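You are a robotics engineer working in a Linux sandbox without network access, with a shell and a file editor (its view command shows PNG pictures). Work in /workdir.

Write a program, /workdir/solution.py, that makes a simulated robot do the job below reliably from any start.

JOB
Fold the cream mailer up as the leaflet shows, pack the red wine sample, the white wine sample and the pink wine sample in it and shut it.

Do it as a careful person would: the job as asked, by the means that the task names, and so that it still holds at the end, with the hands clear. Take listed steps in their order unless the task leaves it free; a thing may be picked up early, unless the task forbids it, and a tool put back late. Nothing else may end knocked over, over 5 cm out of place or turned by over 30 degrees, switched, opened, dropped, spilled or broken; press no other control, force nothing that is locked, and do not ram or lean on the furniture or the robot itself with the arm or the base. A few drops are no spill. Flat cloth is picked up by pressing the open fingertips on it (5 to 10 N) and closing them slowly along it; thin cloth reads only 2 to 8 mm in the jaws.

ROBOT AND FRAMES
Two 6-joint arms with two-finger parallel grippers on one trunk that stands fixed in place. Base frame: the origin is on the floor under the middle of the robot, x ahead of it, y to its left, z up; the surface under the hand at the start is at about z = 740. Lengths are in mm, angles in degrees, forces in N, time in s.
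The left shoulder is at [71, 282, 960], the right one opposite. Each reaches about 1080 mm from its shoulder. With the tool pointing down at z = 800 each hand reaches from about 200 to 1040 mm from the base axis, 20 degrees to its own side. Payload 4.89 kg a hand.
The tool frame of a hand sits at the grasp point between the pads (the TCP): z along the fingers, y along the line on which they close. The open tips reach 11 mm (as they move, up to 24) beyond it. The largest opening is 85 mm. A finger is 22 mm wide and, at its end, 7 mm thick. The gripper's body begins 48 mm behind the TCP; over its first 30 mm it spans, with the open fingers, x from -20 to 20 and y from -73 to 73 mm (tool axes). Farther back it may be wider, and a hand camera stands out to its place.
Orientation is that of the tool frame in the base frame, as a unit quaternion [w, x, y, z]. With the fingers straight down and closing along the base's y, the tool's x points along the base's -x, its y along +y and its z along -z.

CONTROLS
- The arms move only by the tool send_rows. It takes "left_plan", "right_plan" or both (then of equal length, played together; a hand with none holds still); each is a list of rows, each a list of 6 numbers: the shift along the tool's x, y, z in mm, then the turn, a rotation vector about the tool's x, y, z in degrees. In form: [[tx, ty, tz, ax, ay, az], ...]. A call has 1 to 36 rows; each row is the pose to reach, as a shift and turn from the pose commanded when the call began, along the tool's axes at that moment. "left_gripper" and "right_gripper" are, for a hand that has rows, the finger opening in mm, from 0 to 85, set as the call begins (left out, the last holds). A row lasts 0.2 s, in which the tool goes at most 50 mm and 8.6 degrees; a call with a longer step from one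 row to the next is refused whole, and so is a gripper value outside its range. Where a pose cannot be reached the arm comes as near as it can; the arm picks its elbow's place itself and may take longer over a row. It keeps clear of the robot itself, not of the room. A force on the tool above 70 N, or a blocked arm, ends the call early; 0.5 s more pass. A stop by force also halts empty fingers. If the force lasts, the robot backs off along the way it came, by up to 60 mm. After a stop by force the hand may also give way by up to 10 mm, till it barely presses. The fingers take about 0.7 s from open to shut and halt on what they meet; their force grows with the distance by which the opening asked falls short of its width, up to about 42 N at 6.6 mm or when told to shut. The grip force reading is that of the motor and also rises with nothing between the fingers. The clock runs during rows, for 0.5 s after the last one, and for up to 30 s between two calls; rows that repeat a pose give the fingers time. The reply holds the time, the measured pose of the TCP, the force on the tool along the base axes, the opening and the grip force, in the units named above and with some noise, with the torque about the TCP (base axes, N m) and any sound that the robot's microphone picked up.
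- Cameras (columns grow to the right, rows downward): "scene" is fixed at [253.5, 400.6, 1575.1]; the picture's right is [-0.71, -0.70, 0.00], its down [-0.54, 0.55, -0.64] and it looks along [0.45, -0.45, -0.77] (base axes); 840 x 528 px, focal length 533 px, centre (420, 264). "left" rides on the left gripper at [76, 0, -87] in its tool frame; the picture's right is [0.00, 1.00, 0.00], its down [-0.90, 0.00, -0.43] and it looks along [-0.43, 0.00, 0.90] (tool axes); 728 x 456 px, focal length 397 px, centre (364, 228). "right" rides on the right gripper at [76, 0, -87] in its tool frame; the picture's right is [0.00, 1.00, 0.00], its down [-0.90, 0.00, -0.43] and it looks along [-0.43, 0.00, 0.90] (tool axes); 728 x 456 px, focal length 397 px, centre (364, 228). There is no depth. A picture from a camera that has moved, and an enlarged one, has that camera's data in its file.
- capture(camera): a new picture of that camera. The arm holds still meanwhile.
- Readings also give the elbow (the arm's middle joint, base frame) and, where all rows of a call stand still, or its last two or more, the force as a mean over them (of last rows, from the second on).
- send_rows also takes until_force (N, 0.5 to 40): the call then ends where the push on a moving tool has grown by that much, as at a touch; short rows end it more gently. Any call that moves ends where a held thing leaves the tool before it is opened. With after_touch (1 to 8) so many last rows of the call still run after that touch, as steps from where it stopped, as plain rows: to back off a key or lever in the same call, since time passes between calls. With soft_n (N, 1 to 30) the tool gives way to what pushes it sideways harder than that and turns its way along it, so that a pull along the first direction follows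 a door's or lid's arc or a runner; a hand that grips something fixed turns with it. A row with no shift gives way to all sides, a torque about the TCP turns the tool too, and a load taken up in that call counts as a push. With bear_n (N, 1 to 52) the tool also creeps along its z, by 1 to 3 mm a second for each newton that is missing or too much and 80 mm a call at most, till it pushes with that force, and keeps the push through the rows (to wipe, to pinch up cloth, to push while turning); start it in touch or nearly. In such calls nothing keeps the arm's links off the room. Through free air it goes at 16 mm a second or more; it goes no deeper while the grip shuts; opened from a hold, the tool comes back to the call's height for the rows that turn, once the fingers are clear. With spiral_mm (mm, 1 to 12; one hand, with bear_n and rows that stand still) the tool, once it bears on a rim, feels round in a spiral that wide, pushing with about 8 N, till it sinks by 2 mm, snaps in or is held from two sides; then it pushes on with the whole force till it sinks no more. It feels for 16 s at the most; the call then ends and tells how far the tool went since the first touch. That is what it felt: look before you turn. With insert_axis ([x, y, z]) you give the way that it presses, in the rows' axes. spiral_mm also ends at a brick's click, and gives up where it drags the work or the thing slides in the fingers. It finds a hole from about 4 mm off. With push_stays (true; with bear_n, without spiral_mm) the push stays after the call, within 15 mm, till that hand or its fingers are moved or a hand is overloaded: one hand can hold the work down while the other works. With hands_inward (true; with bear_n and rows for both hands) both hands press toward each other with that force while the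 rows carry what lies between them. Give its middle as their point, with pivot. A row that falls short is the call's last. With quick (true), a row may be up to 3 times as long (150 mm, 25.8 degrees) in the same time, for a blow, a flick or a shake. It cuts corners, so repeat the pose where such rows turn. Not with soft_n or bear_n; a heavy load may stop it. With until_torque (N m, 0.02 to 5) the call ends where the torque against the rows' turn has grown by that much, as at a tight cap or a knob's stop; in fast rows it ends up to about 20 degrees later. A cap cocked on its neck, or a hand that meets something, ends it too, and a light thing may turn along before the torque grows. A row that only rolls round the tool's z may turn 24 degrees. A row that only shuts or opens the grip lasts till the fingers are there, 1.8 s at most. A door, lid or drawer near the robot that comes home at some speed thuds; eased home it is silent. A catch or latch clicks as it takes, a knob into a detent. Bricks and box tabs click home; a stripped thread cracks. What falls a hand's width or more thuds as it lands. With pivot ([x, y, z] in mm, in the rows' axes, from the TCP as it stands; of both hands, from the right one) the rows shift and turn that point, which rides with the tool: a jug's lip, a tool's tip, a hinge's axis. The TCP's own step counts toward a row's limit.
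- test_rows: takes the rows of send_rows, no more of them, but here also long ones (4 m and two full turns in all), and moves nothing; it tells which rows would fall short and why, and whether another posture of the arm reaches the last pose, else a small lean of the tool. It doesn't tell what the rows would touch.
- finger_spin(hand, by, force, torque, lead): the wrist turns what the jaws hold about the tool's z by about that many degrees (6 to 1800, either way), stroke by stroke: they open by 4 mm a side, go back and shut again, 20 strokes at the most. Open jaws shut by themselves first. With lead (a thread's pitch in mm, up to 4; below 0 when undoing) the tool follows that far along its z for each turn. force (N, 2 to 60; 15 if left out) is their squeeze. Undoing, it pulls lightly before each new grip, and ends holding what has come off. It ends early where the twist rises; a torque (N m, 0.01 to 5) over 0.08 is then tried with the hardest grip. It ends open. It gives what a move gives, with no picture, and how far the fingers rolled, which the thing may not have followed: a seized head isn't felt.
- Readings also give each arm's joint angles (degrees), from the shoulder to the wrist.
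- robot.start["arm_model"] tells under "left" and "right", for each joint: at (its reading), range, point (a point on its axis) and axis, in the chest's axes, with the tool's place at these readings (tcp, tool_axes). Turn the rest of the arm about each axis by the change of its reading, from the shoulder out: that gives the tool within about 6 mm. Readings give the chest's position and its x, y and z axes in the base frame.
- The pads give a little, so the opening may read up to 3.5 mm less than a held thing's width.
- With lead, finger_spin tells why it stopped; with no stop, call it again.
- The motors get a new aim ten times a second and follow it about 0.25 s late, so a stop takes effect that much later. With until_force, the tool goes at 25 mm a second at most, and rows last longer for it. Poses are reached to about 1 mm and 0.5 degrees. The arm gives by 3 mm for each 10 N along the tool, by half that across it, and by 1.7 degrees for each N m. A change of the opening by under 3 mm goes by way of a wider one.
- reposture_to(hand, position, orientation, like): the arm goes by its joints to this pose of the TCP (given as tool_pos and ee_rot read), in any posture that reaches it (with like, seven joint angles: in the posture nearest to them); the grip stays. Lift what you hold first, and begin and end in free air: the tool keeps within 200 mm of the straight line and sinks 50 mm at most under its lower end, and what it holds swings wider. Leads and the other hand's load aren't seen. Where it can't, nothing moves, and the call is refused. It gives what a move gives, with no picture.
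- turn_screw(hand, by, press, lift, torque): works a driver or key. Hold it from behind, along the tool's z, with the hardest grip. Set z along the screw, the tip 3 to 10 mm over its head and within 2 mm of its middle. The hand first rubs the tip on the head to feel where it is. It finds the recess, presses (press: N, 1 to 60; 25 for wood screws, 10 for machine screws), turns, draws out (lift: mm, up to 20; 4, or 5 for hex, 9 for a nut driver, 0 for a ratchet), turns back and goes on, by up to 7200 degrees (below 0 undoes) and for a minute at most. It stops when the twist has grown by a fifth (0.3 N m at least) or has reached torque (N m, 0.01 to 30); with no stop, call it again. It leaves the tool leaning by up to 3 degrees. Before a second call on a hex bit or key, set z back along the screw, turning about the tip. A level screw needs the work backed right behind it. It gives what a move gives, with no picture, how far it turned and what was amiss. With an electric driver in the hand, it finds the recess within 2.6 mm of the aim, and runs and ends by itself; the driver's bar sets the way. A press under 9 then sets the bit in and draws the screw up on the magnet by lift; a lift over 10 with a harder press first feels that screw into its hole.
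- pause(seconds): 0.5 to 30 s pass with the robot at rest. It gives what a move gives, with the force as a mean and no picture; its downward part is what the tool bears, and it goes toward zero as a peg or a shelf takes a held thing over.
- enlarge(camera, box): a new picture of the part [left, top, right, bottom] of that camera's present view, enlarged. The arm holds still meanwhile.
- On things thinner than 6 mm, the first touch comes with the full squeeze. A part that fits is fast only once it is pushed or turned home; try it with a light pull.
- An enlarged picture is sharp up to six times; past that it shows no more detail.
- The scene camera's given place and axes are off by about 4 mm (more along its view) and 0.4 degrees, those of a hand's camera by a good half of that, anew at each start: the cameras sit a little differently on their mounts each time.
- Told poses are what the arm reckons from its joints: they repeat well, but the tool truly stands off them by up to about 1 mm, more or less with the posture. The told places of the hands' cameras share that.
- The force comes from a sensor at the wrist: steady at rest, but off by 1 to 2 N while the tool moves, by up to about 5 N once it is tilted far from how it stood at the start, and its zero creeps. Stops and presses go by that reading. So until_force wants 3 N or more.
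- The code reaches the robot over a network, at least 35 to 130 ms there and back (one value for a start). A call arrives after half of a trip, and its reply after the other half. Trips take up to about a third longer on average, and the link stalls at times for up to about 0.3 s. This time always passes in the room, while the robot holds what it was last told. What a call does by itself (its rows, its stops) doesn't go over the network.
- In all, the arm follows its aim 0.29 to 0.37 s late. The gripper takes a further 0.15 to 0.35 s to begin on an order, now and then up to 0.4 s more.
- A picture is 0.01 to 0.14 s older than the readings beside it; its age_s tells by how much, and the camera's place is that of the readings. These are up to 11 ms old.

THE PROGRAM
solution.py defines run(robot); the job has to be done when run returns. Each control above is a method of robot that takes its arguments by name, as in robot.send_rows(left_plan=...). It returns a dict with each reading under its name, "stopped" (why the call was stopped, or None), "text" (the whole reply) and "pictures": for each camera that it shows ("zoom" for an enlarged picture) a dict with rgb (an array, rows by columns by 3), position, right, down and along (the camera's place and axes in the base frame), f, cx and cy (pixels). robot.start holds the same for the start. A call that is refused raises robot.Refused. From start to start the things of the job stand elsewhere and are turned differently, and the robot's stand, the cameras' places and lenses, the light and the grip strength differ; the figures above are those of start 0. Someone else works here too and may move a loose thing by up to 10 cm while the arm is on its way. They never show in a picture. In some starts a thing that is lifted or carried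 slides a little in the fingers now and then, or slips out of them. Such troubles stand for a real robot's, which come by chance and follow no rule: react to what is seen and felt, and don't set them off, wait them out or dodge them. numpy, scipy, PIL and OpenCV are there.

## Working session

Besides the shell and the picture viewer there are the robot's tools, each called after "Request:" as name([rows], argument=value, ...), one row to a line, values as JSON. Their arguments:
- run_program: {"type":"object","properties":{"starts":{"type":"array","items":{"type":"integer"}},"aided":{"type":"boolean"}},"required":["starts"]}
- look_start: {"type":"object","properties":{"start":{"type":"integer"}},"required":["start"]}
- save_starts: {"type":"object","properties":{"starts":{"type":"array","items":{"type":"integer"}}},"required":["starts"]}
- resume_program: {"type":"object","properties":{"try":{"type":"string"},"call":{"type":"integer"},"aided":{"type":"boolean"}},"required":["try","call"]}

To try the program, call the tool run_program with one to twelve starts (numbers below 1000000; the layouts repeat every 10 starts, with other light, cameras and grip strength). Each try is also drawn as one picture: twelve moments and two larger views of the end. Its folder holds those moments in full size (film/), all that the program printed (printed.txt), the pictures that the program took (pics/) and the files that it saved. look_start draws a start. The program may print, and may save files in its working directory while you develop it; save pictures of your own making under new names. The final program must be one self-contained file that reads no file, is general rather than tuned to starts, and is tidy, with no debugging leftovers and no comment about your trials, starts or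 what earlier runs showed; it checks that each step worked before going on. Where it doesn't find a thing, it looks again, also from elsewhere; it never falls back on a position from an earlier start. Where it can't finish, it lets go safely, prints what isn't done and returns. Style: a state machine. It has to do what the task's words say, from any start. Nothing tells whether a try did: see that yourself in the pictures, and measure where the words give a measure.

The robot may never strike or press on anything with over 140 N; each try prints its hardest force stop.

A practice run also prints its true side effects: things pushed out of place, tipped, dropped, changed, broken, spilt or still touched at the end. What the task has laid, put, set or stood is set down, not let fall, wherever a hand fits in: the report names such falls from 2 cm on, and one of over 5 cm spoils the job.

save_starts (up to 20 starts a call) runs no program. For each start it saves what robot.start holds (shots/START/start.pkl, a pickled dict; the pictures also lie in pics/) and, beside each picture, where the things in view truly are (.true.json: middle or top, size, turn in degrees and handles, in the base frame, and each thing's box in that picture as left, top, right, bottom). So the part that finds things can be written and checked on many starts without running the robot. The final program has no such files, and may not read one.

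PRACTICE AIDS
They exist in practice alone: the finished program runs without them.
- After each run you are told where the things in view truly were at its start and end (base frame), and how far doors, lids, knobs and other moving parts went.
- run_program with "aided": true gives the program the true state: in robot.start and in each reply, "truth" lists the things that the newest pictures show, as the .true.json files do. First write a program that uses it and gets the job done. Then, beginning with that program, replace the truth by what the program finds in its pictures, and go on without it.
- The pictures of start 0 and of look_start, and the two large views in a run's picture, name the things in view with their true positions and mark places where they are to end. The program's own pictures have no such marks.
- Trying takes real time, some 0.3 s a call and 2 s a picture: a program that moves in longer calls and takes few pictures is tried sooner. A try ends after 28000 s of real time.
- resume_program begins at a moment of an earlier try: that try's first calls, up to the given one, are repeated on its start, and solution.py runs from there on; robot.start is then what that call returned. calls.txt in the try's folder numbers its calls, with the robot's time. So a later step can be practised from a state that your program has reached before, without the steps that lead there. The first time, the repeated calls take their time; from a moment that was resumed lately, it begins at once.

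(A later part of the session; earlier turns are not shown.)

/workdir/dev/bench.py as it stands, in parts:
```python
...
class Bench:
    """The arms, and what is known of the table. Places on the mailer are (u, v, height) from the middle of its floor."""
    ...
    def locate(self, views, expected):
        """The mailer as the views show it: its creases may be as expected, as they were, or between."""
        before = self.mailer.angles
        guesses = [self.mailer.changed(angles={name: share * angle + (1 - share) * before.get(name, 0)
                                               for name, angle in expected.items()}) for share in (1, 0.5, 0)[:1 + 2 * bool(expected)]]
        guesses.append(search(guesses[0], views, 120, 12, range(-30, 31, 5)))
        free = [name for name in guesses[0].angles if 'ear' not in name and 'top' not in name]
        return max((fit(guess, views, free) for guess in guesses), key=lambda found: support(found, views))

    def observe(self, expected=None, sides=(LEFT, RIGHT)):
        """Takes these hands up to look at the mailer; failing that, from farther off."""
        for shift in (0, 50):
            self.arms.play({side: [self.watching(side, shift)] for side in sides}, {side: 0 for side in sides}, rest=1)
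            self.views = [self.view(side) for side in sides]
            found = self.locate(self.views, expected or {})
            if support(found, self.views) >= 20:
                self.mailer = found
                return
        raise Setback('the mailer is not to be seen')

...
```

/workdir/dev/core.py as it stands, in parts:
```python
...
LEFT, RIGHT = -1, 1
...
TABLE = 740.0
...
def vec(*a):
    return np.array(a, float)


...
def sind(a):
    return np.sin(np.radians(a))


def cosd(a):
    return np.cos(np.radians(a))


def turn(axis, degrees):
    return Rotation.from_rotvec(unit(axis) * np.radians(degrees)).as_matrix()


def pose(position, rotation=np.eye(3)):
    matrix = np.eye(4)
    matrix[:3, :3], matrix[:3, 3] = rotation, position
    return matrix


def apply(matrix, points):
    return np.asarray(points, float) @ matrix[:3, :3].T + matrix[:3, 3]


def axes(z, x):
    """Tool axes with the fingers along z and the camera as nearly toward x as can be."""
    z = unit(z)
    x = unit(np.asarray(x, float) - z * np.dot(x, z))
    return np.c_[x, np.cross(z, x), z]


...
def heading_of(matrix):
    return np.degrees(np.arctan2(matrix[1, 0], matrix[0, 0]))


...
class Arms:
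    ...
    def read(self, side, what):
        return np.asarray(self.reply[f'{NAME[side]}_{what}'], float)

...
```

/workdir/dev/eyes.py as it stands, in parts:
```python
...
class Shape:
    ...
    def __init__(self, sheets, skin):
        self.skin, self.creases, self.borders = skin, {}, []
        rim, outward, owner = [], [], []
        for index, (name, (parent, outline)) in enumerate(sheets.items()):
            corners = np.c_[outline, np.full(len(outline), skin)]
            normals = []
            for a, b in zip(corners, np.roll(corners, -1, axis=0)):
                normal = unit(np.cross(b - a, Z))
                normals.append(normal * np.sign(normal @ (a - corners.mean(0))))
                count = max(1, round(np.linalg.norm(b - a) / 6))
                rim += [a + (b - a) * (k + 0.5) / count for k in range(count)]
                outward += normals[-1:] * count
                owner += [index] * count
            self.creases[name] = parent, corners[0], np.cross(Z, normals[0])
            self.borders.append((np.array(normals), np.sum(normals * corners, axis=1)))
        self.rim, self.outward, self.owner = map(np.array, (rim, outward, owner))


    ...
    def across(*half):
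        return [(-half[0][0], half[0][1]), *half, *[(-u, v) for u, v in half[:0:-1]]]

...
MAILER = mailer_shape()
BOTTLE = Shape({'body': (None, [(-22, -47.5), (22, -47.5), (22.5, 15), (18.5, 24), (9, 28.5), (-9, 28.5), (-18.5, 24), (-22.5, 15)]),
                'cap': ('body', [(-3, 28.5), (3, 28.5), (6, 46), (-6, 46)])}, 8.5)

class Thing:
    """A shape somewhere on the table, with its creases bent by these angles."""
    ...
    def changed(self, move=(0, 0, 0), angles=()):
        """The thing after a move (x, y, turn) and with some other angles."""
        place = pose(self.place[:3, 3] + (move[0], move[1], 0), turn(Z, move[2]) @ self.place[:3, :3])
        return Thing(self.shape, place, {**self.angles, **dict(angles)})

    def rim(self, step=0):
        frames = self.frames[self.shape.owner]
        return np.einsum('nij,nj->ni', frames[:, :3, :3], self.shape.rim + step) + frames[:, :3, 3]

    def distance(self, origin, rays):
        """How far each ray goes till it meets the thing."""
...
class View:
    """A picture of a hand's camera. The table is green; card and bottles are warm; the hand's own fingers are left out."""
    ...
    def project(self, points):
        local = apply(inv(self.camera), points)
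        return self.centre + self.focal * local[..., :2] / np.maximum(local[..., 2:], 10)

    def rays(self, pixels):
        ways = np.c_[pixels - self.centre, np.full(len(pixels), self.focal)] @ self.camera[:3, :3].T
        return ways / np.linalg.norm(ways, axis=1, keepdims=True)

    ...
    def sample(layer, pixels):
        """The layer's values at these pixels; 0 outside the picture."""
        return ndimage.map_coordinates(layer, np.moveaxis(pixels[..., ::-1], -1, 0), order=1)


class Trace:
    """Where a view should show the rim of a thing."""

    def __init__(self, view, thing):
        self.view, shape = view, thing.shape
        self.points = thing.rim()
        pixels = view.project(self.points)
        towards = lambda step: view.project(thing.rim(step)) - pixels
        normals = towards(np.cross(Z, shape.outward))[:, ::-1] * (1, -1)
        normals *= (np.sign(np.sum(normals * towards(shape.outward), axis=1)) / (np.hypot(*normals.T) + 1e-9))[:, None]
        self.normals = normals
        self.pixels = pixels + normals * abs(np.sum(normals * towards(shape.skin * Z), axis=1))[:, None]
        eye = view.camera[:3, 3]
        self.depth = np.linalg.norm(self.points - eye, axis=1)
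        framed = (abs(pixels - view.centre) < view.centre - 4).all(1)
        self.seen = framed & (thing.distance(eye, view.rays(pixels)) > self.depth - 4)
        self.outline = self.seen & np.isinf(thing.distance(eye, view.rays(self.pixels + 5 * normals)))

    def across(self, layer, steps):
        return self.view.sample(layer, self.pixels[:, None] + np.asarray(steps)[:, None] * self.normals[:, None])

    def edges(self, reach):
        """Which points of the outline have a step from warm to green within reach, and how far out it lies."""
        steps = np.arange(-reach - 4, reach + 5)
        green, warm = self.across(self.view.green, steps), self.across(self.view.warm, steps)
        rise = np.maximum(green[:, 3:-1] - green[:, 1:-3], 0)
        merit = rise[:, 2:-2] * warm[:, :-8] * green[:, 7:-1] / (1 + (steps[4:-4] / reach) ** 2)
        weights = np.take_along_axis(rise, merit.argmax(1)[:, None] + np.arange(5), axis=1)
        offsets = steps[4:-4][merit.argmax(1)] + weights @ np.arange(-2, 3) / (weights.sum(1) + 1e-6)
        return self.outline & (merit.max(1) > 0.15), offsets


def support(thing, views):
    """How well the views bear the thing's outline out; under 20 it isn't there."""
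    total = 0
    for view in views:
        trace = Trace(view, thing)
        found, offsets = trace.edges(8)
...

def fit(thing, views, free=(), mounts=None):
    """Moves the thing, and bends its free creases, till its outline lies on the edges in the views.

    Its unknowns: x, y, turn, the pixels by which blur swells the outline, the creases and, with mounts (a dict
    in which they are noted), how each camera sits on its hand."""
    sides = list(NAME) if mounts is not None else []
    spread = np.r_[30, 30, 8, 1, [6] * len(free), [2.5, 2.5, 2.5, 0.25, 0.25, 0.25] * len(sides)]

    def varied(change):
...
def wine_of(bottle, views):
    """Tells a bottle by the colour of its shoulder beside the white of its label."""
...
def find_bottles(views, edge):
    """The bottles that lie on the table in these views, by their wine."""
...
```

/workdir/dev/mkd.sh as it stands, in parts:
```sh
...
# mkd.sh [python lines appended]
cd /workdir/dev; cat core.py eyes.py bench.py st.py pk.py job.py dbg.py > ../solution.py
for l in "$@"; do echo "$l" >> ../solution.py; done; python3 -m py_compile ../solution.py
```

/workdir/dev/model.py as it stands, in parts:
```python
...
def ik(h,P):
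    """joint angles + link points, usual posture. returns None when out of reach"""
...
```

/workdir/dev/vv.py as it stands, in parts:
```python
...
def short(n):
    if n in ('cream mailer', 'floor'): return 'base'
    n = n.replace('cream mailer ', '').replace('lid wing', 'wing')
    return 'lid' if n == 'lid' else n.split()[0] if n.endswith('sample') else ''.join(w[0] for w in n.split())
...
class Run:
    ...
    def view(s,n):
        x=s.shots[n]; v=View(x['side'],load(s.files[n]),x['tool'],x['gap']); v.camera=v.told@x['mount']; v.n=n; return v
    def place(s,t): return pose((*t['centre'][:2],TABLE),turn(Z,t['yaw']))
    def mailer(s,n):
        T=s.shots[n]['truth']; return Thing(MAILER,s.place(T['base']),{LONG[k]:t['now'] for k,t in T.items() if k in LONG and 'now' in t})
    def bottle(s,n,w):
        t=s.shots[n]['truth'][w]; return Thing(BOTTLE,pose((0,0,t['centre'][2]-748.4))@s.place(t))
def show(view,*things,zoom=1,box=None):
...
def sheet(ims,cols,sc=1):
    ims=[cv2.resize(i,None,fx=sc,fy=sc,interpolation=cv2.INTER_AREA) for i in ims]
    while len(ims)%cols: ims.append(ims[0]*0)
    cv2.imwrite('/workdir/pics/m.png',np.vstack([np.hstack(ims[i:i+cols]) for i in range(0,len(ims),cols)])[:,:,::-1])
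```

Request:
resume_program(try="029_start9", call=196, aided=true)

```text
start 9: the program ran to its end; ended at 413 s after 31 calls; force stops 0; side effects: none; picture: runs/030_start9/film.png
truly, at the start (base frame, mm): cream mailer middle [836.0, 54.0, 741.0], turned 55.0 degrees; red wine sample middle [878.0, 386.0, 748.0], turned 83.0 degrees; cream mailer inside top [832.0, 56.0, 743.0], turned 55.0 degrees; white wine sample middle [773.0, 548.0, 748.0], turned 139.0 degrees; pink wine sample middle [780.0, -266.0, 748.0], turned 85.0 degrees; cream mailer tuck flap middle [617.0, 206.0, 741.0], turned to -0.0 degrees (shut 90.0, open 0.0); cream mailer right lid wing middle [753.0, 253.0, 741.0], turned to 0.0 degrees (shut 90.0, open 0.0); cream mailer lid middle [687.0, 157.0, 741.0], turned to -0.0 degrees (shut 90.0, open 0.0); cream mailer right back ear middle [834.0, 209.0, 741.0], turned to 0.0 degrees (shut 90.0, open 0.0); cream mailer back wall middle [761.0, 106.0, 741.0], turned to -0.0 degrees (shut 90.0, open 0.0); cream mailer left lid wing middle [621.0, 62.0, 741.0], turned to 0.0 degrees (shut 90.0, open 0.0); cream mailer left inner wall middle [718.0, -116.0, 741.0], turned to 0.0 degrees (shut 90.0, open 0.0); cream mailer left back ear middle [690.0, 2.0, 741.0], turned to 0.0 degrees (shut 90.0, open 0.0); cream mailer left wall top middle [738.0, -87.0, 741.0], turned to 0.0 degrees (shut 90.0, open 0.0); cream mailer left outer wall middle [758.0, -58.0, 741.0], turned to -0.0 degrees (shut 90.0, open 0.0); cream mailer right outer wall middle [913.0, 166.0, 741.0], turned to -0.0 degrees (shut 90.0, open 0.0)
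truly, at the end (base frame, mm): cream mailer middle [696.0, 9.0, 741.0], turned -90.0 degrees; red wine sample middle [878.0, 386.0, 748.0], turned 83.0 degrees; cream mailer inside top [700.0, 9.0, 743.0], turned -90.0 degrees; white wine sample middle [773.0, 548.0, 748.0], turned 139.0 degrees; pink wine sample middle [782.0, -371.0, 748.0], turned 90.0 degrees; cream mailer right wall top middle [695.0, -91.0, 807.0], turned to 87.9 degrees (shut 90.0, open 0.0); cream mailer left wall top middle [696.0, 110.0, 807.0], turned to 87.2 degrees (shut 90.0, open 0.0); cream mailer left lid wing middle [769.0, 125.0, 863.0], turned to 0.1 degrees (shut 90.0, open 0.0); cream mailer right lid wing middle [767.0, -107.0, 863.0], turned to 1.2 degrees (shut 90.0, open 0.0); cream mailer right back ear middle [731.0, -91.0, 775.0], turned to 89.5 degrees (shut 90.0, open 0.0); cream mailer right inner wall middle [695.0, -87.0, 775.0], turned to 91.5 degrees (shut 90.0, open 0.0); cream mailer left inner wall middle [696.0, 106.0, 775.0], turned to 92.2 degrees (shut 90.0, open 0.0); cream mailer right outer wall middle [695.0, -94.0, 774.0], turned to 89.5 degrees (shut 90.0, open 0.0); cream mailer left outer wall middle [696.0, 113.0, 774.0], turned to 89.5 degrees (shut 90.0, open 0.0); cream mailer right front ear middle [660.0, -91.0, 775.0], turned to 89.5 degrees (shut 90.0, open 0.0); cream mailer left front ear middle [661.0, 110.0, 775.0], turned to 89.5 degrees (shut 90.0, open 0.0)
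truly, parts that move: cream mailer tuck flap turns from 90 (shut) to 0 (open) degrees: -0 at the start, -0 to -0 on the way, 0 at the end; cream mailer right lid wing turns from 90 (shut) to 0 (open) degrees: 0 at the start, 0 to 1.4 on the way, 1.2 at the end; cream mailer lid turns from 90 (shut) to 0 (open) degrees: -0 at the start, -2.8 to 0.9 on the way, -0.1 at the end; cream mailer right back ear turns from 90 (shut) to 0 (open) degrees: 0 at the start, -1.4 to 155.5 on the way, 89.5 at the end; cream mailer back wall turns from 90 (shut) to 0 (open) degrees: -0 at the start, -0 to 135.2 on the way, 84.4 at the end; cream mailer left lid wing turns from 90 (shut) to 0 (open) degrees: 0 at the start, 0 to 0.1 on the way, 0.1 at the end; cream mailer left inner wall turns from 90 (shut) to 0 (open) degrees: 0 at the start, -0.1 to 109.8 on the way, 92.2 at the end; cream mailer left back ear turns from 90 (shut) to 0 (open) degrees: 0 at the start, -1.4 to 155.7 on the way, 89.5 at the end
left 66 liw=105.9 lwt=73.2 riw=104.1 rwt=75.0 [-1.9  1.   5.6] [ 0.4 -0.2  0.8] []
left 64 liw=101.8 lwt=77.4 riw=103.5 rwt=75.7 [-3.1  1.   9.1] [ 0.3 -0.3  1.1] []
left 62 liw=99.3 lwt=80.0 riw=103.2 rwt=76.0 [-2.4 -0.6 11.8] [-0.2 -0.1  0.5] ['heard: click, click']
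left 60 liw=99.3 lwt=80.0 riw=103.0 rwt=76.2 [-3.3 -0.2 16.4] [ 0.  -0.2  0.5] []
left 58 liw=98.8 lwt=80.5 riw=102.8 rwt=76.4 [-4.7 -0.1 20.4] [0.  0.  0.4] []
left 56 liw=96.4 lwt=83.2 riw=102.6 rwt=76.6 [-5.5  0.2 24. ] [ 0.1 -0.2  0.2] []
left 54 liw=92.8 lwt=87.1 riw=102.5 rwt=76.7 [-6.5  0.5 27.9] [ 0.2 -0.4  0.2] []
up liw=92.1 lwt=87.2 riw=102.4 rwt=76.8 [-0.3  0.2 -0.5] [-0.1 -0.6  0.2] []
right 66 liw=92.1 lwt=87.2 riw=98.9 rwt=80.4 [-0.2  0.  -0.3] [-1.1 -0.2  5.8] ['heard: click, click']
right 64 liw=92.1 lwt=87.2 riw=98.9 rwt=80.4 [-0.1  0.4 -0.2] [-2.3 -0.3  8.3] []
right 62 liw=92.1 lwt=87.2 riw=98.8 rwt=80.5 [-0.1  0.5 -0.1] [-3.1 -0.5 11.8] []
right 60 liw=92.1 lwt=87.2 riw=95.5 rwt=83.9 [-0.2  0.1  0. ] [-4.7  0.3 15.8] []
right 58 liw=92.2 lwt=87.2 riw=93.0 rwt=86.4 [-0.1  0.1  0. ] [-3.   0.7 19.9] []
right 56 liw=92.2 lwt=87.2 riw=91.9 rwt=87.7 [-0.2  0.3  0.1] [-3.9  0.6 22. ] []
right 54 liw=92.2 lwt=87.2 riw=91.5 rwt=88.9 [ 0.1  0.2 -0.2] [-5.3  0.2 25.8] []
up liw=92.2 lwt=87.2 riw=91.5 rwt=87.9 [-0.1  0.1 -0.1] [0.  0.4 0.6] []
left v-30 liw=92.2 lwt=87.2 riw=91.5 rwt=87.9 [-4.2  0.7 17.3] [ 0.1 -0.3 -0.2] []
up liw=92.2 lwt=87.2 riw=91.5 rwt=87.9 [ 0.1  0.3 -0.6] [0.  0.1 0. ] []
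left v30 liw=92.1 lwt=87.2 riw=91.5 rwt=87.9 [-4.8  1.1 16.3] [ 0.3 -0.7  0.2] []
up liw=92.1 lwt=87.2 riw=91.5 rwt=87.9 [-0.6  0.9 -0.1] [-0.3 -0.8  0.4] []
right v-30 liw=92.2 lwt=87.2 riw=91.5 rwt=87.9 [-0.4  0.3 -0.1] [-4.2 -1.  16.9] []
up liw=92.2 lwt=87.2 riw=91.5 rwt=87.9 [-0.3  0.2 -0.1] [ 0.2 -0.3 -0.4] []
right v30 liw=92.2 lwt=87.2 riw=91.5 rwt=87.9 [ 0.   0.2 -0.2] [-4.   0.1 16.9] []
up liw=92.2 lwt=87.2 riw=91.5 rwt=87.9 [-0.4  0.4 -0.1] [-0.2 -0.2 -0.2] []
```

```bash
cd /workdir/dev; python3 - <<'E'
from vv import *
ims=[]
for run,ns,w in(('029_start3',[193],'red'),('029_start5',[194],'pink'),('029_start5',[276],'white'),('029_start0',[24,26],'pink'),('029_start0',[3,6,9,30,33,36],'pink')):
    R=Run(run)
    for n in ns:
        if n not in R.shots: n=max(k for k in R.shots if k<n)
        v=R.view(n); b=R.bottle(n,w); f=fit(b,[v]); print(run,n,support(b,[v]),support(f,[v]),wine_of(f,[v]),list(find_bottles([v],R.edge)))
        im=show(v,b); im=np.uint8(im*(.6+.4*v.clear[...,None])); ims.append(im)
sheet(ims,3,.7)
E
```

```text
029_start3 193 26 21 red []
029_start5 194 34 39 red ['red']
029_start5 276 4 10 white []
029_start0 24 33 33 pink ['pink']
029_start0 26 35 35 red ['red']
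029_start0 3 20 23 pink ['pink']
029_start0 6 -12 23 None []
029_start0 9 0 0 None []
029_start0 30 23 24 pink ['pink']
029_start0 33 23 23 None []
029_start0 36 0 0 None []
```

View /workdir/pics/m.png

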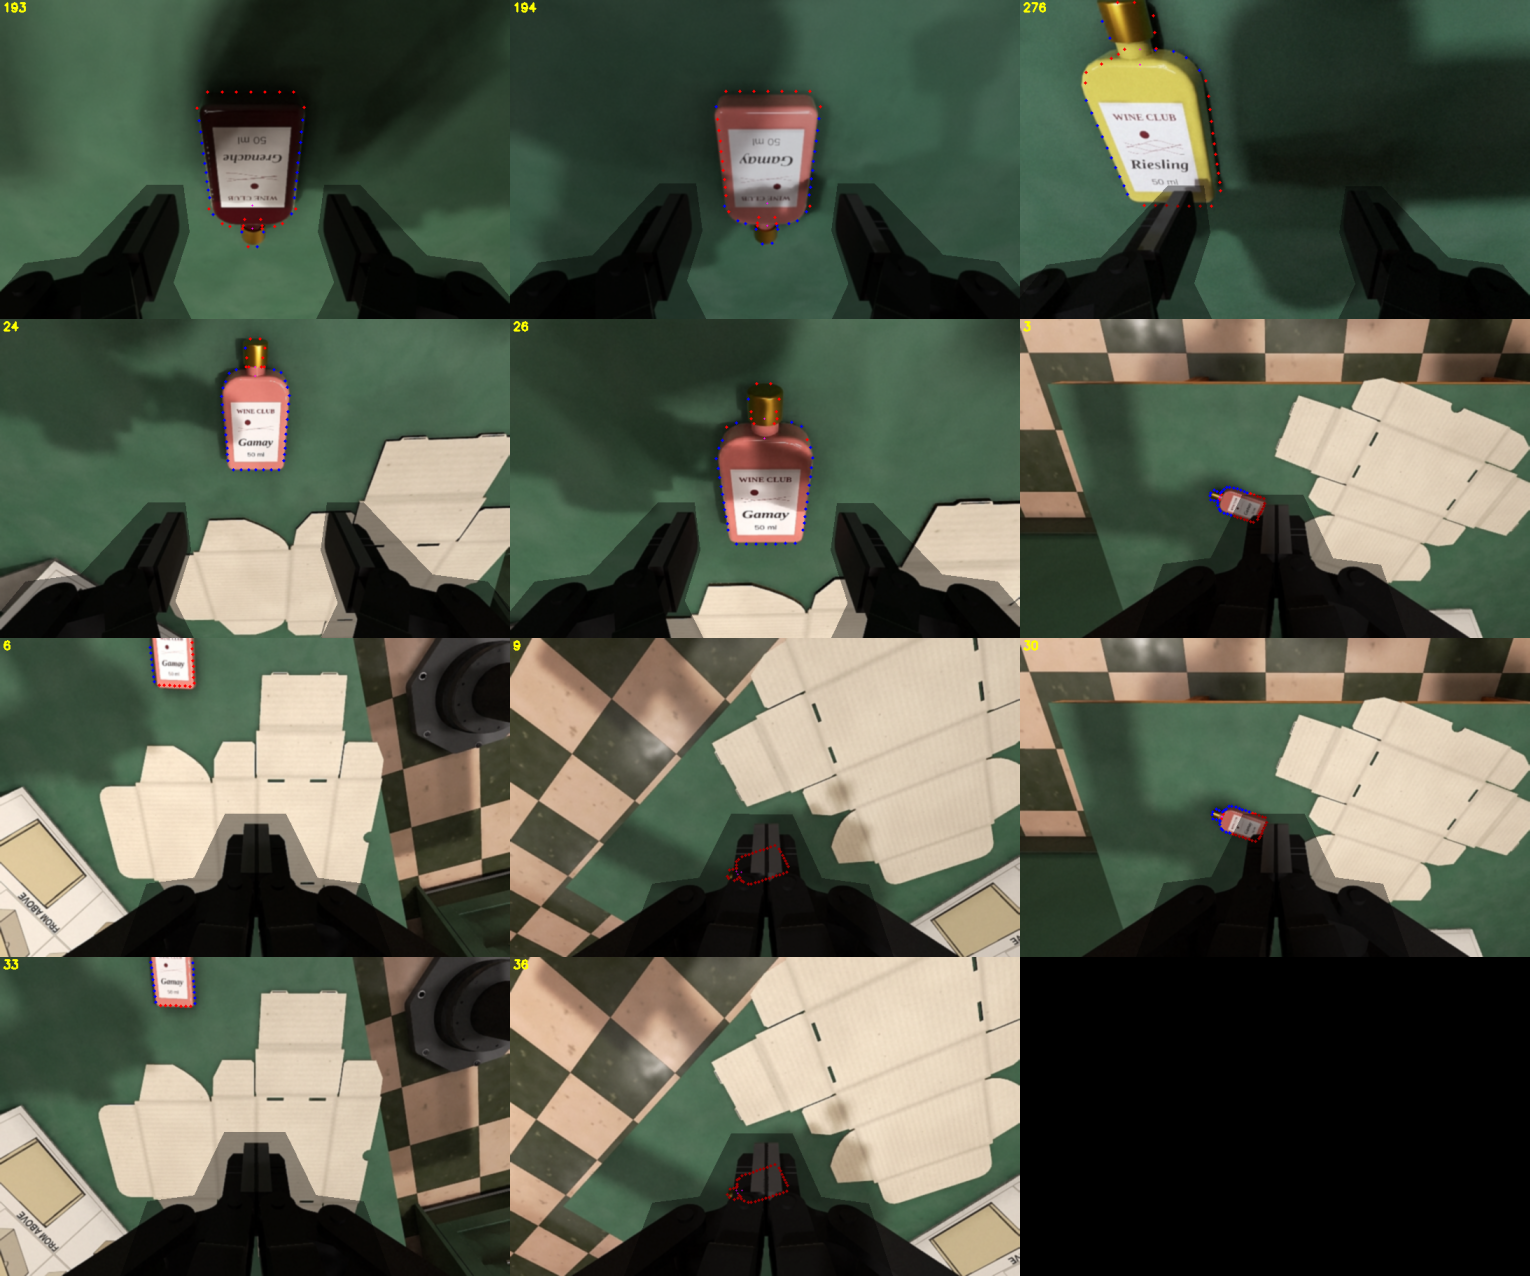

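```bash
cd /workdir/dev; python3 - <<'E'
from vv import *
R=Run('029_start5'); print([(n,R.shots[n]['truth']['white']['centre']) for n in R.shots if 260<n<280])
ims=[]
for run in('029_start3','029_start5','029_start9'):
    R=Run(run); L=[l for l in R.log if l['expected']]
    for l,k in zip(L[1:5],(0,0,1,1)):
        ims.append(show(R.view(l['views'][k]),box=(150,0,580,400)))
sheet(ims,4,.9)
E
```

```text
[(268, [924.0, 328.0, 748.0]), (269, [924.0, 328.0, 748.0]), (274, [924.0, 328.0, 748.0]), (276, [901.0, 276.0, 748.0]), (279, [901.0, 276.0, 748.0])]
```

View /workdir/pics/m.png

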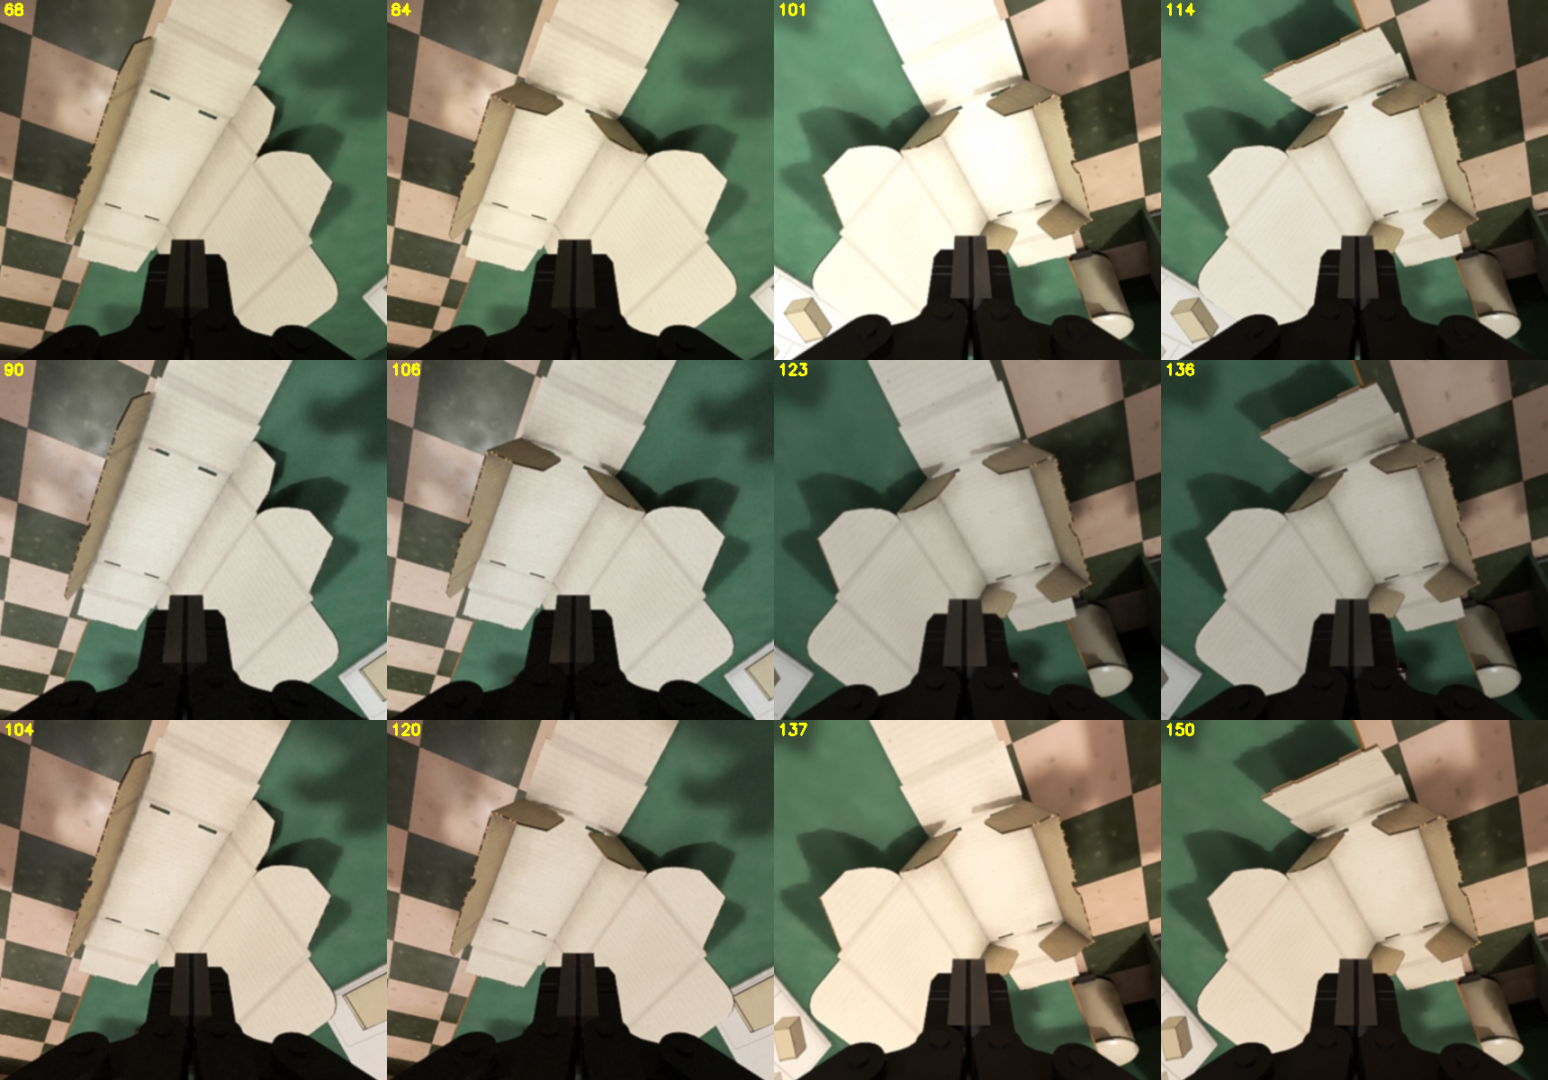

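```bash
cd /workdir/dev; python3 - <<'E'
s=open('eyes.py').read()
s=s.replace("""        rim, outward, owner = [], [], []
""","""        rim, outward, owner, loose = [], [], [], []
""")
s=s.replace("""                owner += [index] * count
""","""                owner += [index] * count
                loose += [name if len(normals) > 1 else ''] * count
""")
s=s.replace("self.rim, self.outward, self.owner = map(np.array, (rim, outward, owner))","self.rim, self.outward, self.owner, self.loose = map(np.array, (rim, outward, owner, loose))")
s=s.replace("[(-3, 28.5), (3, 28.5), (6, 46), (-6, 46)]","[(-5, 28.5), (5, 28.5), (6.5, 46.5), (-6.5, 46.5)]")
a=s.index("class Trace:"); b=s.index("    def across(self, layer")
s=s[:a]+'''class Trace:
    """Where a view should show the rim of a thing, or some points of it."""

    def __init__(self, view, thing, some=slice(None)):
        self.view, shape = view, thing.shape
        self.points = thing.rim()[some]
        pixels = view.project(self.points)
        towards = lambda step: view.project(thing.rim(step)[some]) - pixels
        normals = towards(np.cross(Z, shape.outward))[:, ::-1] * (1, -1)
        normals *= (np.sign(np.sum(normals * towards(shape.outward), axis=1)) / (np.hypot(*normals.T) + 1e-9))[:, None]
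        self.normals = normals
        self.pixels = pixels + normals * abs(np.sum(normals * towards(shape.skin * Z), axis=1))[:, None]
        eye = view.camera[:3, 3]
        self.depth = np.linalg.norm(self.points - eye, axis=1)
        framed = (abs(pixels - view.centre) < view.centre - 4).all(1)
        self.seen = framed & (thing.distance(eye, view.rays(pixels)) > self.depth - 4)
        self.outline = self.seen.copy()
        for step in (0.7, 5):
            self.outline[self.outline] = np.isinf(thing.distance(eye, view.rays((self.pixels + step * normals)[self.outline])))

'''+s[b:]
s=s.replace('''        return self.outline & (merit.max(1) > 0.15), offsets
''','''        return self.outline & (merit.max(1) > 0.15), offsets

    def contrast(self):
        """For each point, from 0 to 1, how clearly the colour changes right there; NaN where it is hidden."""
        tones = np.log(12 + np.array([self.across(layer, np.arange(-2, 3)) for layer in cv2.split(self.view.rgb)]))
        change = np.linalg.norm(tones[..., 2:] - tones[..., :-2], axis=0).max(1)
        return np.where(self.seen & (self.across(self.view.clear, [0])[:, 0] > 0.5), np.minimum(change / 0.3, 1), np.nan)
''')
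s=s.replace('''def fit(thing, views''','''def scan(thing, views, name, angles):
    """The thing with this crease at that angle which puts the part's rim on the clearest edges."""
    def clarity(guess):
        return sum(np.nansum(Trace(view, guess, thing.shape.loose == name).contrast() - 0.4) for view in views)
    return max((thing.changed(angles={name: angle}) for angle in angles), key=clarity)


def fit(thing, views''')
open('eyes.py','w').write(s)
s=open('bench.py').read()
a=s.index("        free = [name for name in guesses"); b=s.index("    def observe(")
s=s[:a]+'''        free = [name for name, angle in guesses[0].angles.items() if angle > 10 and 'ear' not in name and 'top' not in name]
        found = max((fit(guess, views, free) for guess in guesses), key=lambda found: support(found, views))
        for name in expected:
            if name == 'front wall' or 'ear' in name:
                found = scan(found, views, name, range(0, 100, 3))
        return found

'''+s[b:]
open('bench.py','w').write(s)
E
cat > ev.py <<'E'
from vv import *
from multiprocessing import Pool
def one(a):
    run,i=a; R=Run(run); l=R.log[i]; B=Bench.__new__(Bench)
    pl,A=l['before']; T=l['truth']
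    if '029' in run: A={n:(T[short(n)]['now'] if abs(x)>10 and n not in l['expected'] else x if x>10 else 0) for n,x in A.items()}
    B.mailer=Thing(MAILER,pl,A); V=[R.view(n) for n in l['views']]; t0=time.time(); f=B.locate(V,l['expected']); b=T['base']
    o=f"{run[:3]}/{run[9:]} {l['views'][0]} s{support(f,V)} {time.time()-t0:.1f}s err {f.place[:2,3]-b['centre'][:2]} {(heading_of(f.place)-b['yaw']+180)%360-180:.1f}"
    return o+''.join(f" {short(n)}={x:.0f}/{T[short(n)]['now']:.0f}" for n,x in f.angles.items() if short(n) in T and (abs(x-T[short(n)]['now'])>4 or n in l['expected'] and x>10))
if __name__=='__main__':
    J=[(r,i) for r in sys.argv[2:] for i,l in enumerate(Run(r).log) if eval(sys.argv[1])]
    for o in Pool(2).map(one,J): print(o)
E
export OMP_NUM_THREADS=1 OPENBLAS_NUM_THREADS=1; python3 ev.py "l['expected'] or i%5==0 and i>0" 029_start3 029_start0 029_start5 029_start9
```

```text
029/3 55 s164 1.2s err [-0.3  1.5] -0.3 bw=64/63
029/3 68 s166 1.1s err [-1.   1.3] 0.3 fw=90/69
029/3 84 s180 1.6s err [-0.8  1.5] 0.3 lfe=81/83 lbe=81/80
029/3 100 s193 1.4s err [-1.5  1.4] 0.4 rfe=84/86 rbe=81/80
029/3 113 s206 0.8s err [-1.1  1.3] 0.4 row=44/44
029/3 126 s218 1.4s err [-0.9  1.2] 0.3 low=43/43
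029/3 164 s361 1.2s err [0.  0.2] -0.0
029/3 185 s349 0.6s err [-0.2  0.2] -0.0
029/3 274 s344 0.7s err [0.1 0.7] -0.0
029/0 68 s169 0.8s err [-1.1  0.6] -0.1 bw=64/63
029/0 81 s168 1.1s err [-1.1 -0.3] -0.4 fw=90/69
029/0 97 s180 1.5s err [-0.7 -0.1] -0.4 lfe=81/82 lbe=81/79
029/0 113 s190 1.5s err [-1.3  0.7] -0.3 rfe=81/82 rbe=81/82
029/0 126 s208 1.2s err [-1.2  0.4] -0.2 row=44/43
029/0 139 s215 1.4s err [-0.7  0.6] -0.3 low=44/43
029/0 177 s404 1.4s err [-1.5 -1.2] 0.1 bw=82/88
029/0 183 s427 0.7s err [-1.6 -0.8] 0.5
029/5 77 s161 0.8s err [-1.  -0.8] 0.4 bw=64/63
029/5 90 s168 1.1s err [-0.5 -0.5] -0.1 fw=90/70
029/5 106 s183 1.8s err [-1.1 -1.1] -0.1 lfe=81/82 lbe=78/80
029/5 122 s190 2.2s err [-0.6 -1.3] -0.0 rfe=81/81 rbe=78/79
029/5 135 s215 1.3s err [-1.3 -0.5] 0.0 row=43/43
029/5 148 s223 1.3s err [-1.1 -0.6] -0.1 low=44/44
029/5 186 s313 1.4s err [ 0.2 -0.4] 0.2
029/5 230 s311 0.9s err [-0.3 -0.8] 0.0
029/5 302 s316 1.0s err [-0.3 -0.7] 0.1
029/9 91 s165 1.2s err [-0.1 -0.5] -0.1 bw=64/63
029/9 104 s164 1.4s err [-0.8  0.1] -0.6 fw=90/69
029/9 120 s179 1.8s err [-0.6  0.1] -0.6 lfe=81/82 lbe=84/83
029/9 136 s188 2.0s err [-0.9 -0.4] -0.5 rfe=81/83 rbe=78/80
029/9 149 s204 1.2s err [-0.7 -0.1] -0.4 row=43/43
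029/9 162 s210 1.2s err [-0.6 -0.1] -0.5 low=44/44
029/9 200 s358 0.9s err [-0.1 -0.9] -0.2
029/9 240 s370 0.7s err [-0.4 -1.6] -0.7 liw=60/65
```

```bash
cd /workdir/dev; export OMP_NUM_THREADS=1; python3 - <<'E'
from vv import *
for run,ns in(('029_start3',[68,69]),('029_start5',[90,91]),('029_start9',[104,105]),('029_start9',[91,92])):
    R=Run(run); V=[R.view(n) for n in ns]; m=fit(R.mailer(ns[1]),V)
    some=np.char.find(MAILER.loose,'front')>=0
    print(run,m.angles['front wall'],[(a,round(sum(np.nansum(Trace(v,m.changed(angles={'front wall':a}),some).contrast()-.4) for v in V))) for a in list(range(0,60,9))+list(range(60,100,3))])
# colours
F={}
for run in('029_start3','029_start0','029_start5','029_start9'):
    R=Run(run)
    for n,x in R.shots.items():
        v=None
        for w in('red','white','pink'):
            if w not in x['truth'] or x['who'] not in('<listcomp>','overview','pick','observe'): continue
            b=R.bottle(n,w); v=v or R.view(n)
            if b.place[2,3]>741 or support(b,[v])<15: continue
            b=fit(b,[v])
            def col(P):
                px=v.project(apply(b.place,P)); ok=v.sample(v.clear,px)>.5
                return np.median([v.sample(l,px[ok]) for l in cv2.split(v.rgb)],axis=1)+1
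            c=col([(u,y,16) for u in range(-12,13,3) for y in(17,20,23)]+[(u,y,16) for u in(-19,19) for y in range(-42,15,4)]); l=col([(u,y,17) for u in range(-12,13,3) for y in range(-36,8,4)])
            F.setdefault(w,[]).append([c[0]/c[1],c[2]/c[1],c[0]/l[0],c[1]/l[1],c[2]/l[2]])
np.set_printoptions(precision=2)
for w,f in F.items(): print(w,len(f),'min',np.nanmin(f,0),'med',np.nanmedian(f,0),'max',np.nanmax(f,0))
E
```

```text
029_start3 69.3 [(0, -36), (9, -45), (18, -53), (27, -51), (36, -44), (45, -34), (54, -23), (60, -23), (63, -18), (66, -5), (69, 83), (72, 93), (75, 51), (78, 8), (81, 7), (84, 20), (87, 21), (90, 83), (93, 41), (96, -6), (99, -14)]
029_start5 69.6 [(0, -41), (9, -35), (18, -42), (27, -40), (36, -35), (45, -31), (54, -20), (60, -23), (63, -17), (66, -2), (69, 73), (72, 82), (75, 36), (78, -2), (81, 3), (84, 12), (87, 29), (90, 88), (93, 69), (96, -1), (99, -13)]
029_start9 69.4 [(0, -40), (9, -43), (18, -48), (27, -44), (36, -37), (45, -28), (54, -24), (60, -21), (63, -10), (66, 13), (69, 87), (72, 88), (75, 23), (78, 4), (81, 13), (84, 21), (87, 33), (90, 91), (93, 26), (96, -5), (99, -13)]
029_start9 1.2 [(0, 76), (9, 64), (18, 43), (27, 9), (36, -24), (45, -28), (54, -31), (60, -27), (63, -24), (66, -22), (69, -20), (72, -17), (75, -15), (78, -6), (81, 8), (84, 19), (87, 26), (90, 12), (93, -11), (96, -24), (99, -25)]
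pink 40 min [1.24 0.89 0.64 0.36 0.33] med [1.67 0.9  0.93 0.58 0.54] max [1.95 0.99 1.15 0.81 0.78]
red 21 min [1.37 0.93 0.24 0.07 0.09] med [3.27 1.11 0.31 0.1  0.11] max [4.24 1.27 0.53 0.37 0.38]
white 31 min [1.05 0.39 0.83 0.75 0.34] med [1.13 0.47 0.93 0.88 0.42] max [1.24 0.52 1.42 1.41 0.68]
```

```bash
cd /workdir/dev; export OMP_NUM_THREADS=1; python3 - <<'E'
from vv import *
ims=[]
for run in('029_start3','029_start0','029_start5','029_start9'):
    R=Run(run); l=R.log[-1]
    for n in l['views']:
        v=R.view(n); m=Thing(MAILER,R.place(l['truth']['base']),l['found'][1])
        u,w=np.meshgrid(np.arange(-100,100,.55),np.arange(62,-62,-.55)); P=apply(m.place,np.stack([u,w,0*u+19],-1)); px=v.project(P)
        im=np.stack([v.sample(c,px) for c in cv2.split(v.rgb)],-1); r,g,b=np.moveaxis(im,-1,0)
        eye=v.camera[:3,3]; d=np.linalg.norm(P-eye,axis=-1); vis=(m.distance(eye,((P-eye)/d[...,None]).reshape(-1,3)).reshape(d.shape)>d)
        k=np.stack([(r>1.3*g+4)&(b>.72*g),(b<.6*g-4)&(r<1.2*g),vis],-1)*np.array([255,255,90])
        ims+=[np.uint8(im),np.uint8(k)]
sheet(ims,4)
E
```

```text
(no output)
```

View /workdir/pics/m.png

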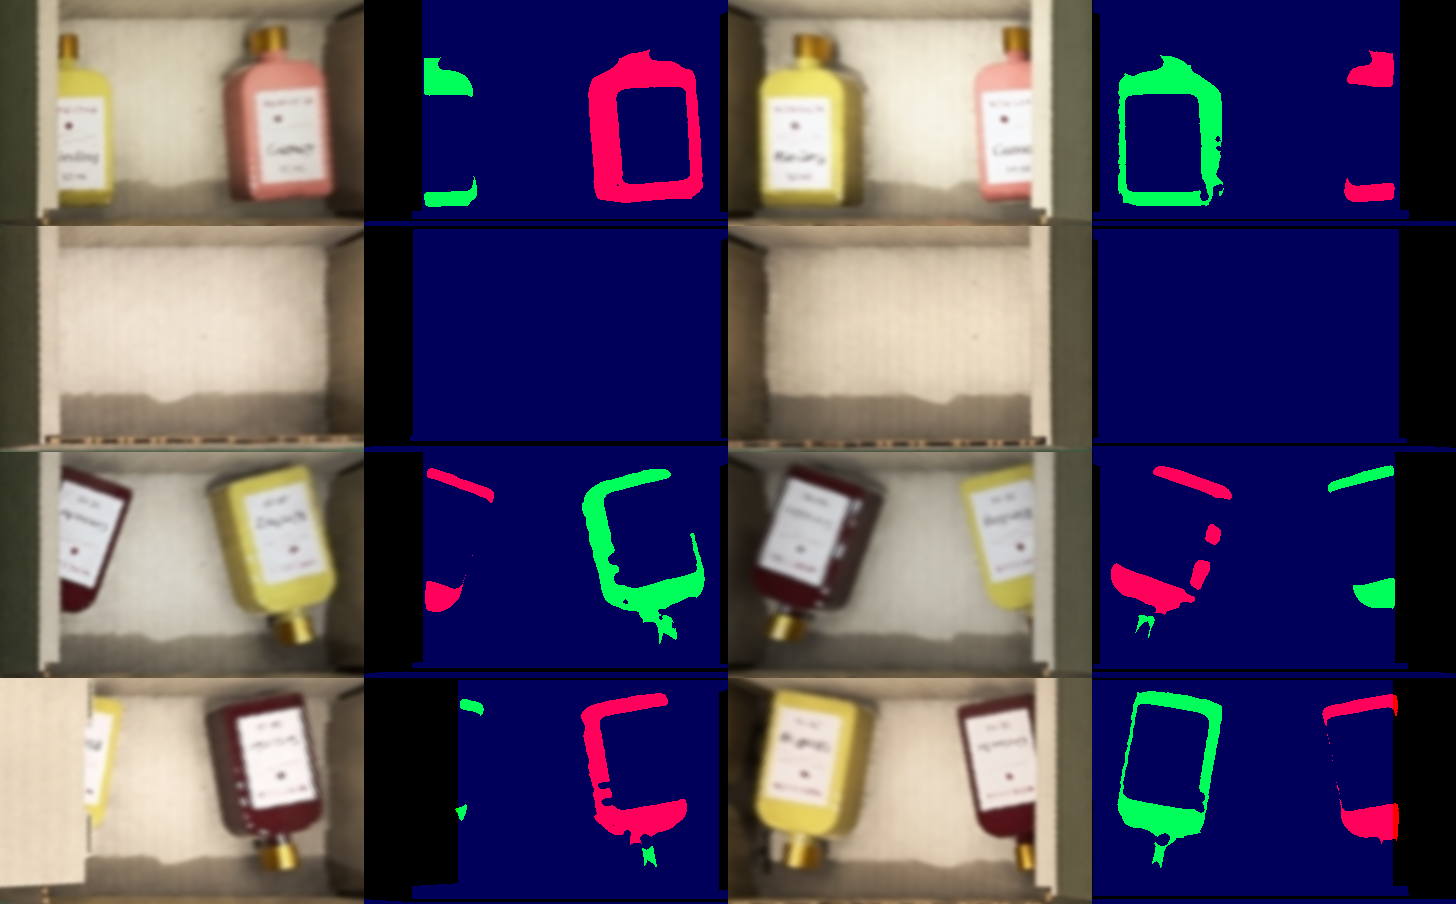

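```bash
cd /workdir/dev; export OMP_NUM_THREADS=1; cat > ov.py <<'E'
from vv import *
import model as M, itertools
cam=pose((76,0,-87),axes((-.43,0,.9),Y))
gx,gy=np.meshgrid(np.arange(650,1130,30),np.arange(-620,621,30),indexing='ij'); G=np.stack([gx,gy,0*gx+755],-1)
ring=np.array([[50*cosd(a),50*sind(a),0] for a in range(0,360,45)]+[[0,0,0]])
pic=dict(position=cam[:3,3],along=cam[:3,2],right=cam[:3,0],f=397,cx=364,cy=228,rgb=np.zeros((456,728,3)))
V=View(LEFT,pic,np.eye(4),0)
def P(side,x,y,h,tilt,roll): return pose((x,-side*y,TABLE+h),turn(Z,side*roll)@axes(vec(sind(tilt),0,-cosd(tilt)),-X))
def cover(p):
    V.camera=p@cam; px=V.project(G[:,:,None]+ring); d=np.linalg.norm(G-V.camera[:3,3],axis=-1)
    return (V.sample(V.clear,px)>.9).all(-1)&(d<680)
C={}
for c in itertools.product((600,680,760,840),(200,280,360,440),(310,360),(0,12,24),(-60,-30,0,30,60)):
    K=M.ik('left',P(LEFT,*c))
    if K and K['ok'] and K['D']<790 and 30<K['q'][4]<150: C[c]=cover(P(LEFT,*c))
print(len(C))
def val(S):
    n=sum(C[c].astype(int) for c in S); n=n+n[:,::-1]; return (np.minimum(n,1)*2+np.minimum(n,2)).mean()/4,n
rng=np.random.default_rng(0); K=list(C); best=(0,)
for t in range(6):
    S=[K[i] for i in rng.integers(len(K),size=3)]
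    for _ in range(3):
        for i in range(3): S[i]=max((c for c in K if (abs(c[4])==60 if i==2 else True)),key=lambda c:val(S[:i]+[c]+S[i+1:])[0])
    print(round(val(S)[0],3),S); best=max(best,(val(S)[0],S))
for r in val(best[1])[1]: print(''.join(map(str,r)))
E
python3 ov.py
```

```text
475
0.903 [(680, 440, 360, 24, 30), (760, 200, 360, 24, -60), (760, 200, 310, 24, 60)]
0.937 [(680, 360, 360, 12, 30), (680, 200, 360, 24, -30), (760, 200, 360, 0, -60)]
0.929 [(760, 280, 360, 24, 0), (600, 360, 360, 12, 0), (760, 440, 360, 12, 60)]
0.929 [(680, 200, 360, 24, -30), (680, 440, 360, 12, 30), (760, 440, 360, 24, 60)]
0.926 [(680, 200, 360, 12, -30), (680, 360, 360, 12, 30), (680, 200, 360, 24, -60)]
0.931 [(680, 440, 360, 24, 30), (680, 200, 360, 12, -30), (760, 200, 360, 24, -60)]
222222211112221111222222111122211112222222
222222222122222112222222211222221222222222
111222223322222212222222212222223322222111
111222333333222212222222212222333333222111
111122222233332221222222122233332222221111
111222222233333221222222122333332222222111
122222222223333332222222233333322222222221
222222222223322223222222322223322222222222
222222222221222222323323222222122222222222
122222222212222222234432222222212222222221
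112222222212222222222222222222212222222211
111211122222222222223322222222222221112111
111111111222222222223322222222222111111111
111111111222222222222222222222222111111111
111111111122222222212212222222221111111111
011111111122222222112211222222221111111110
```

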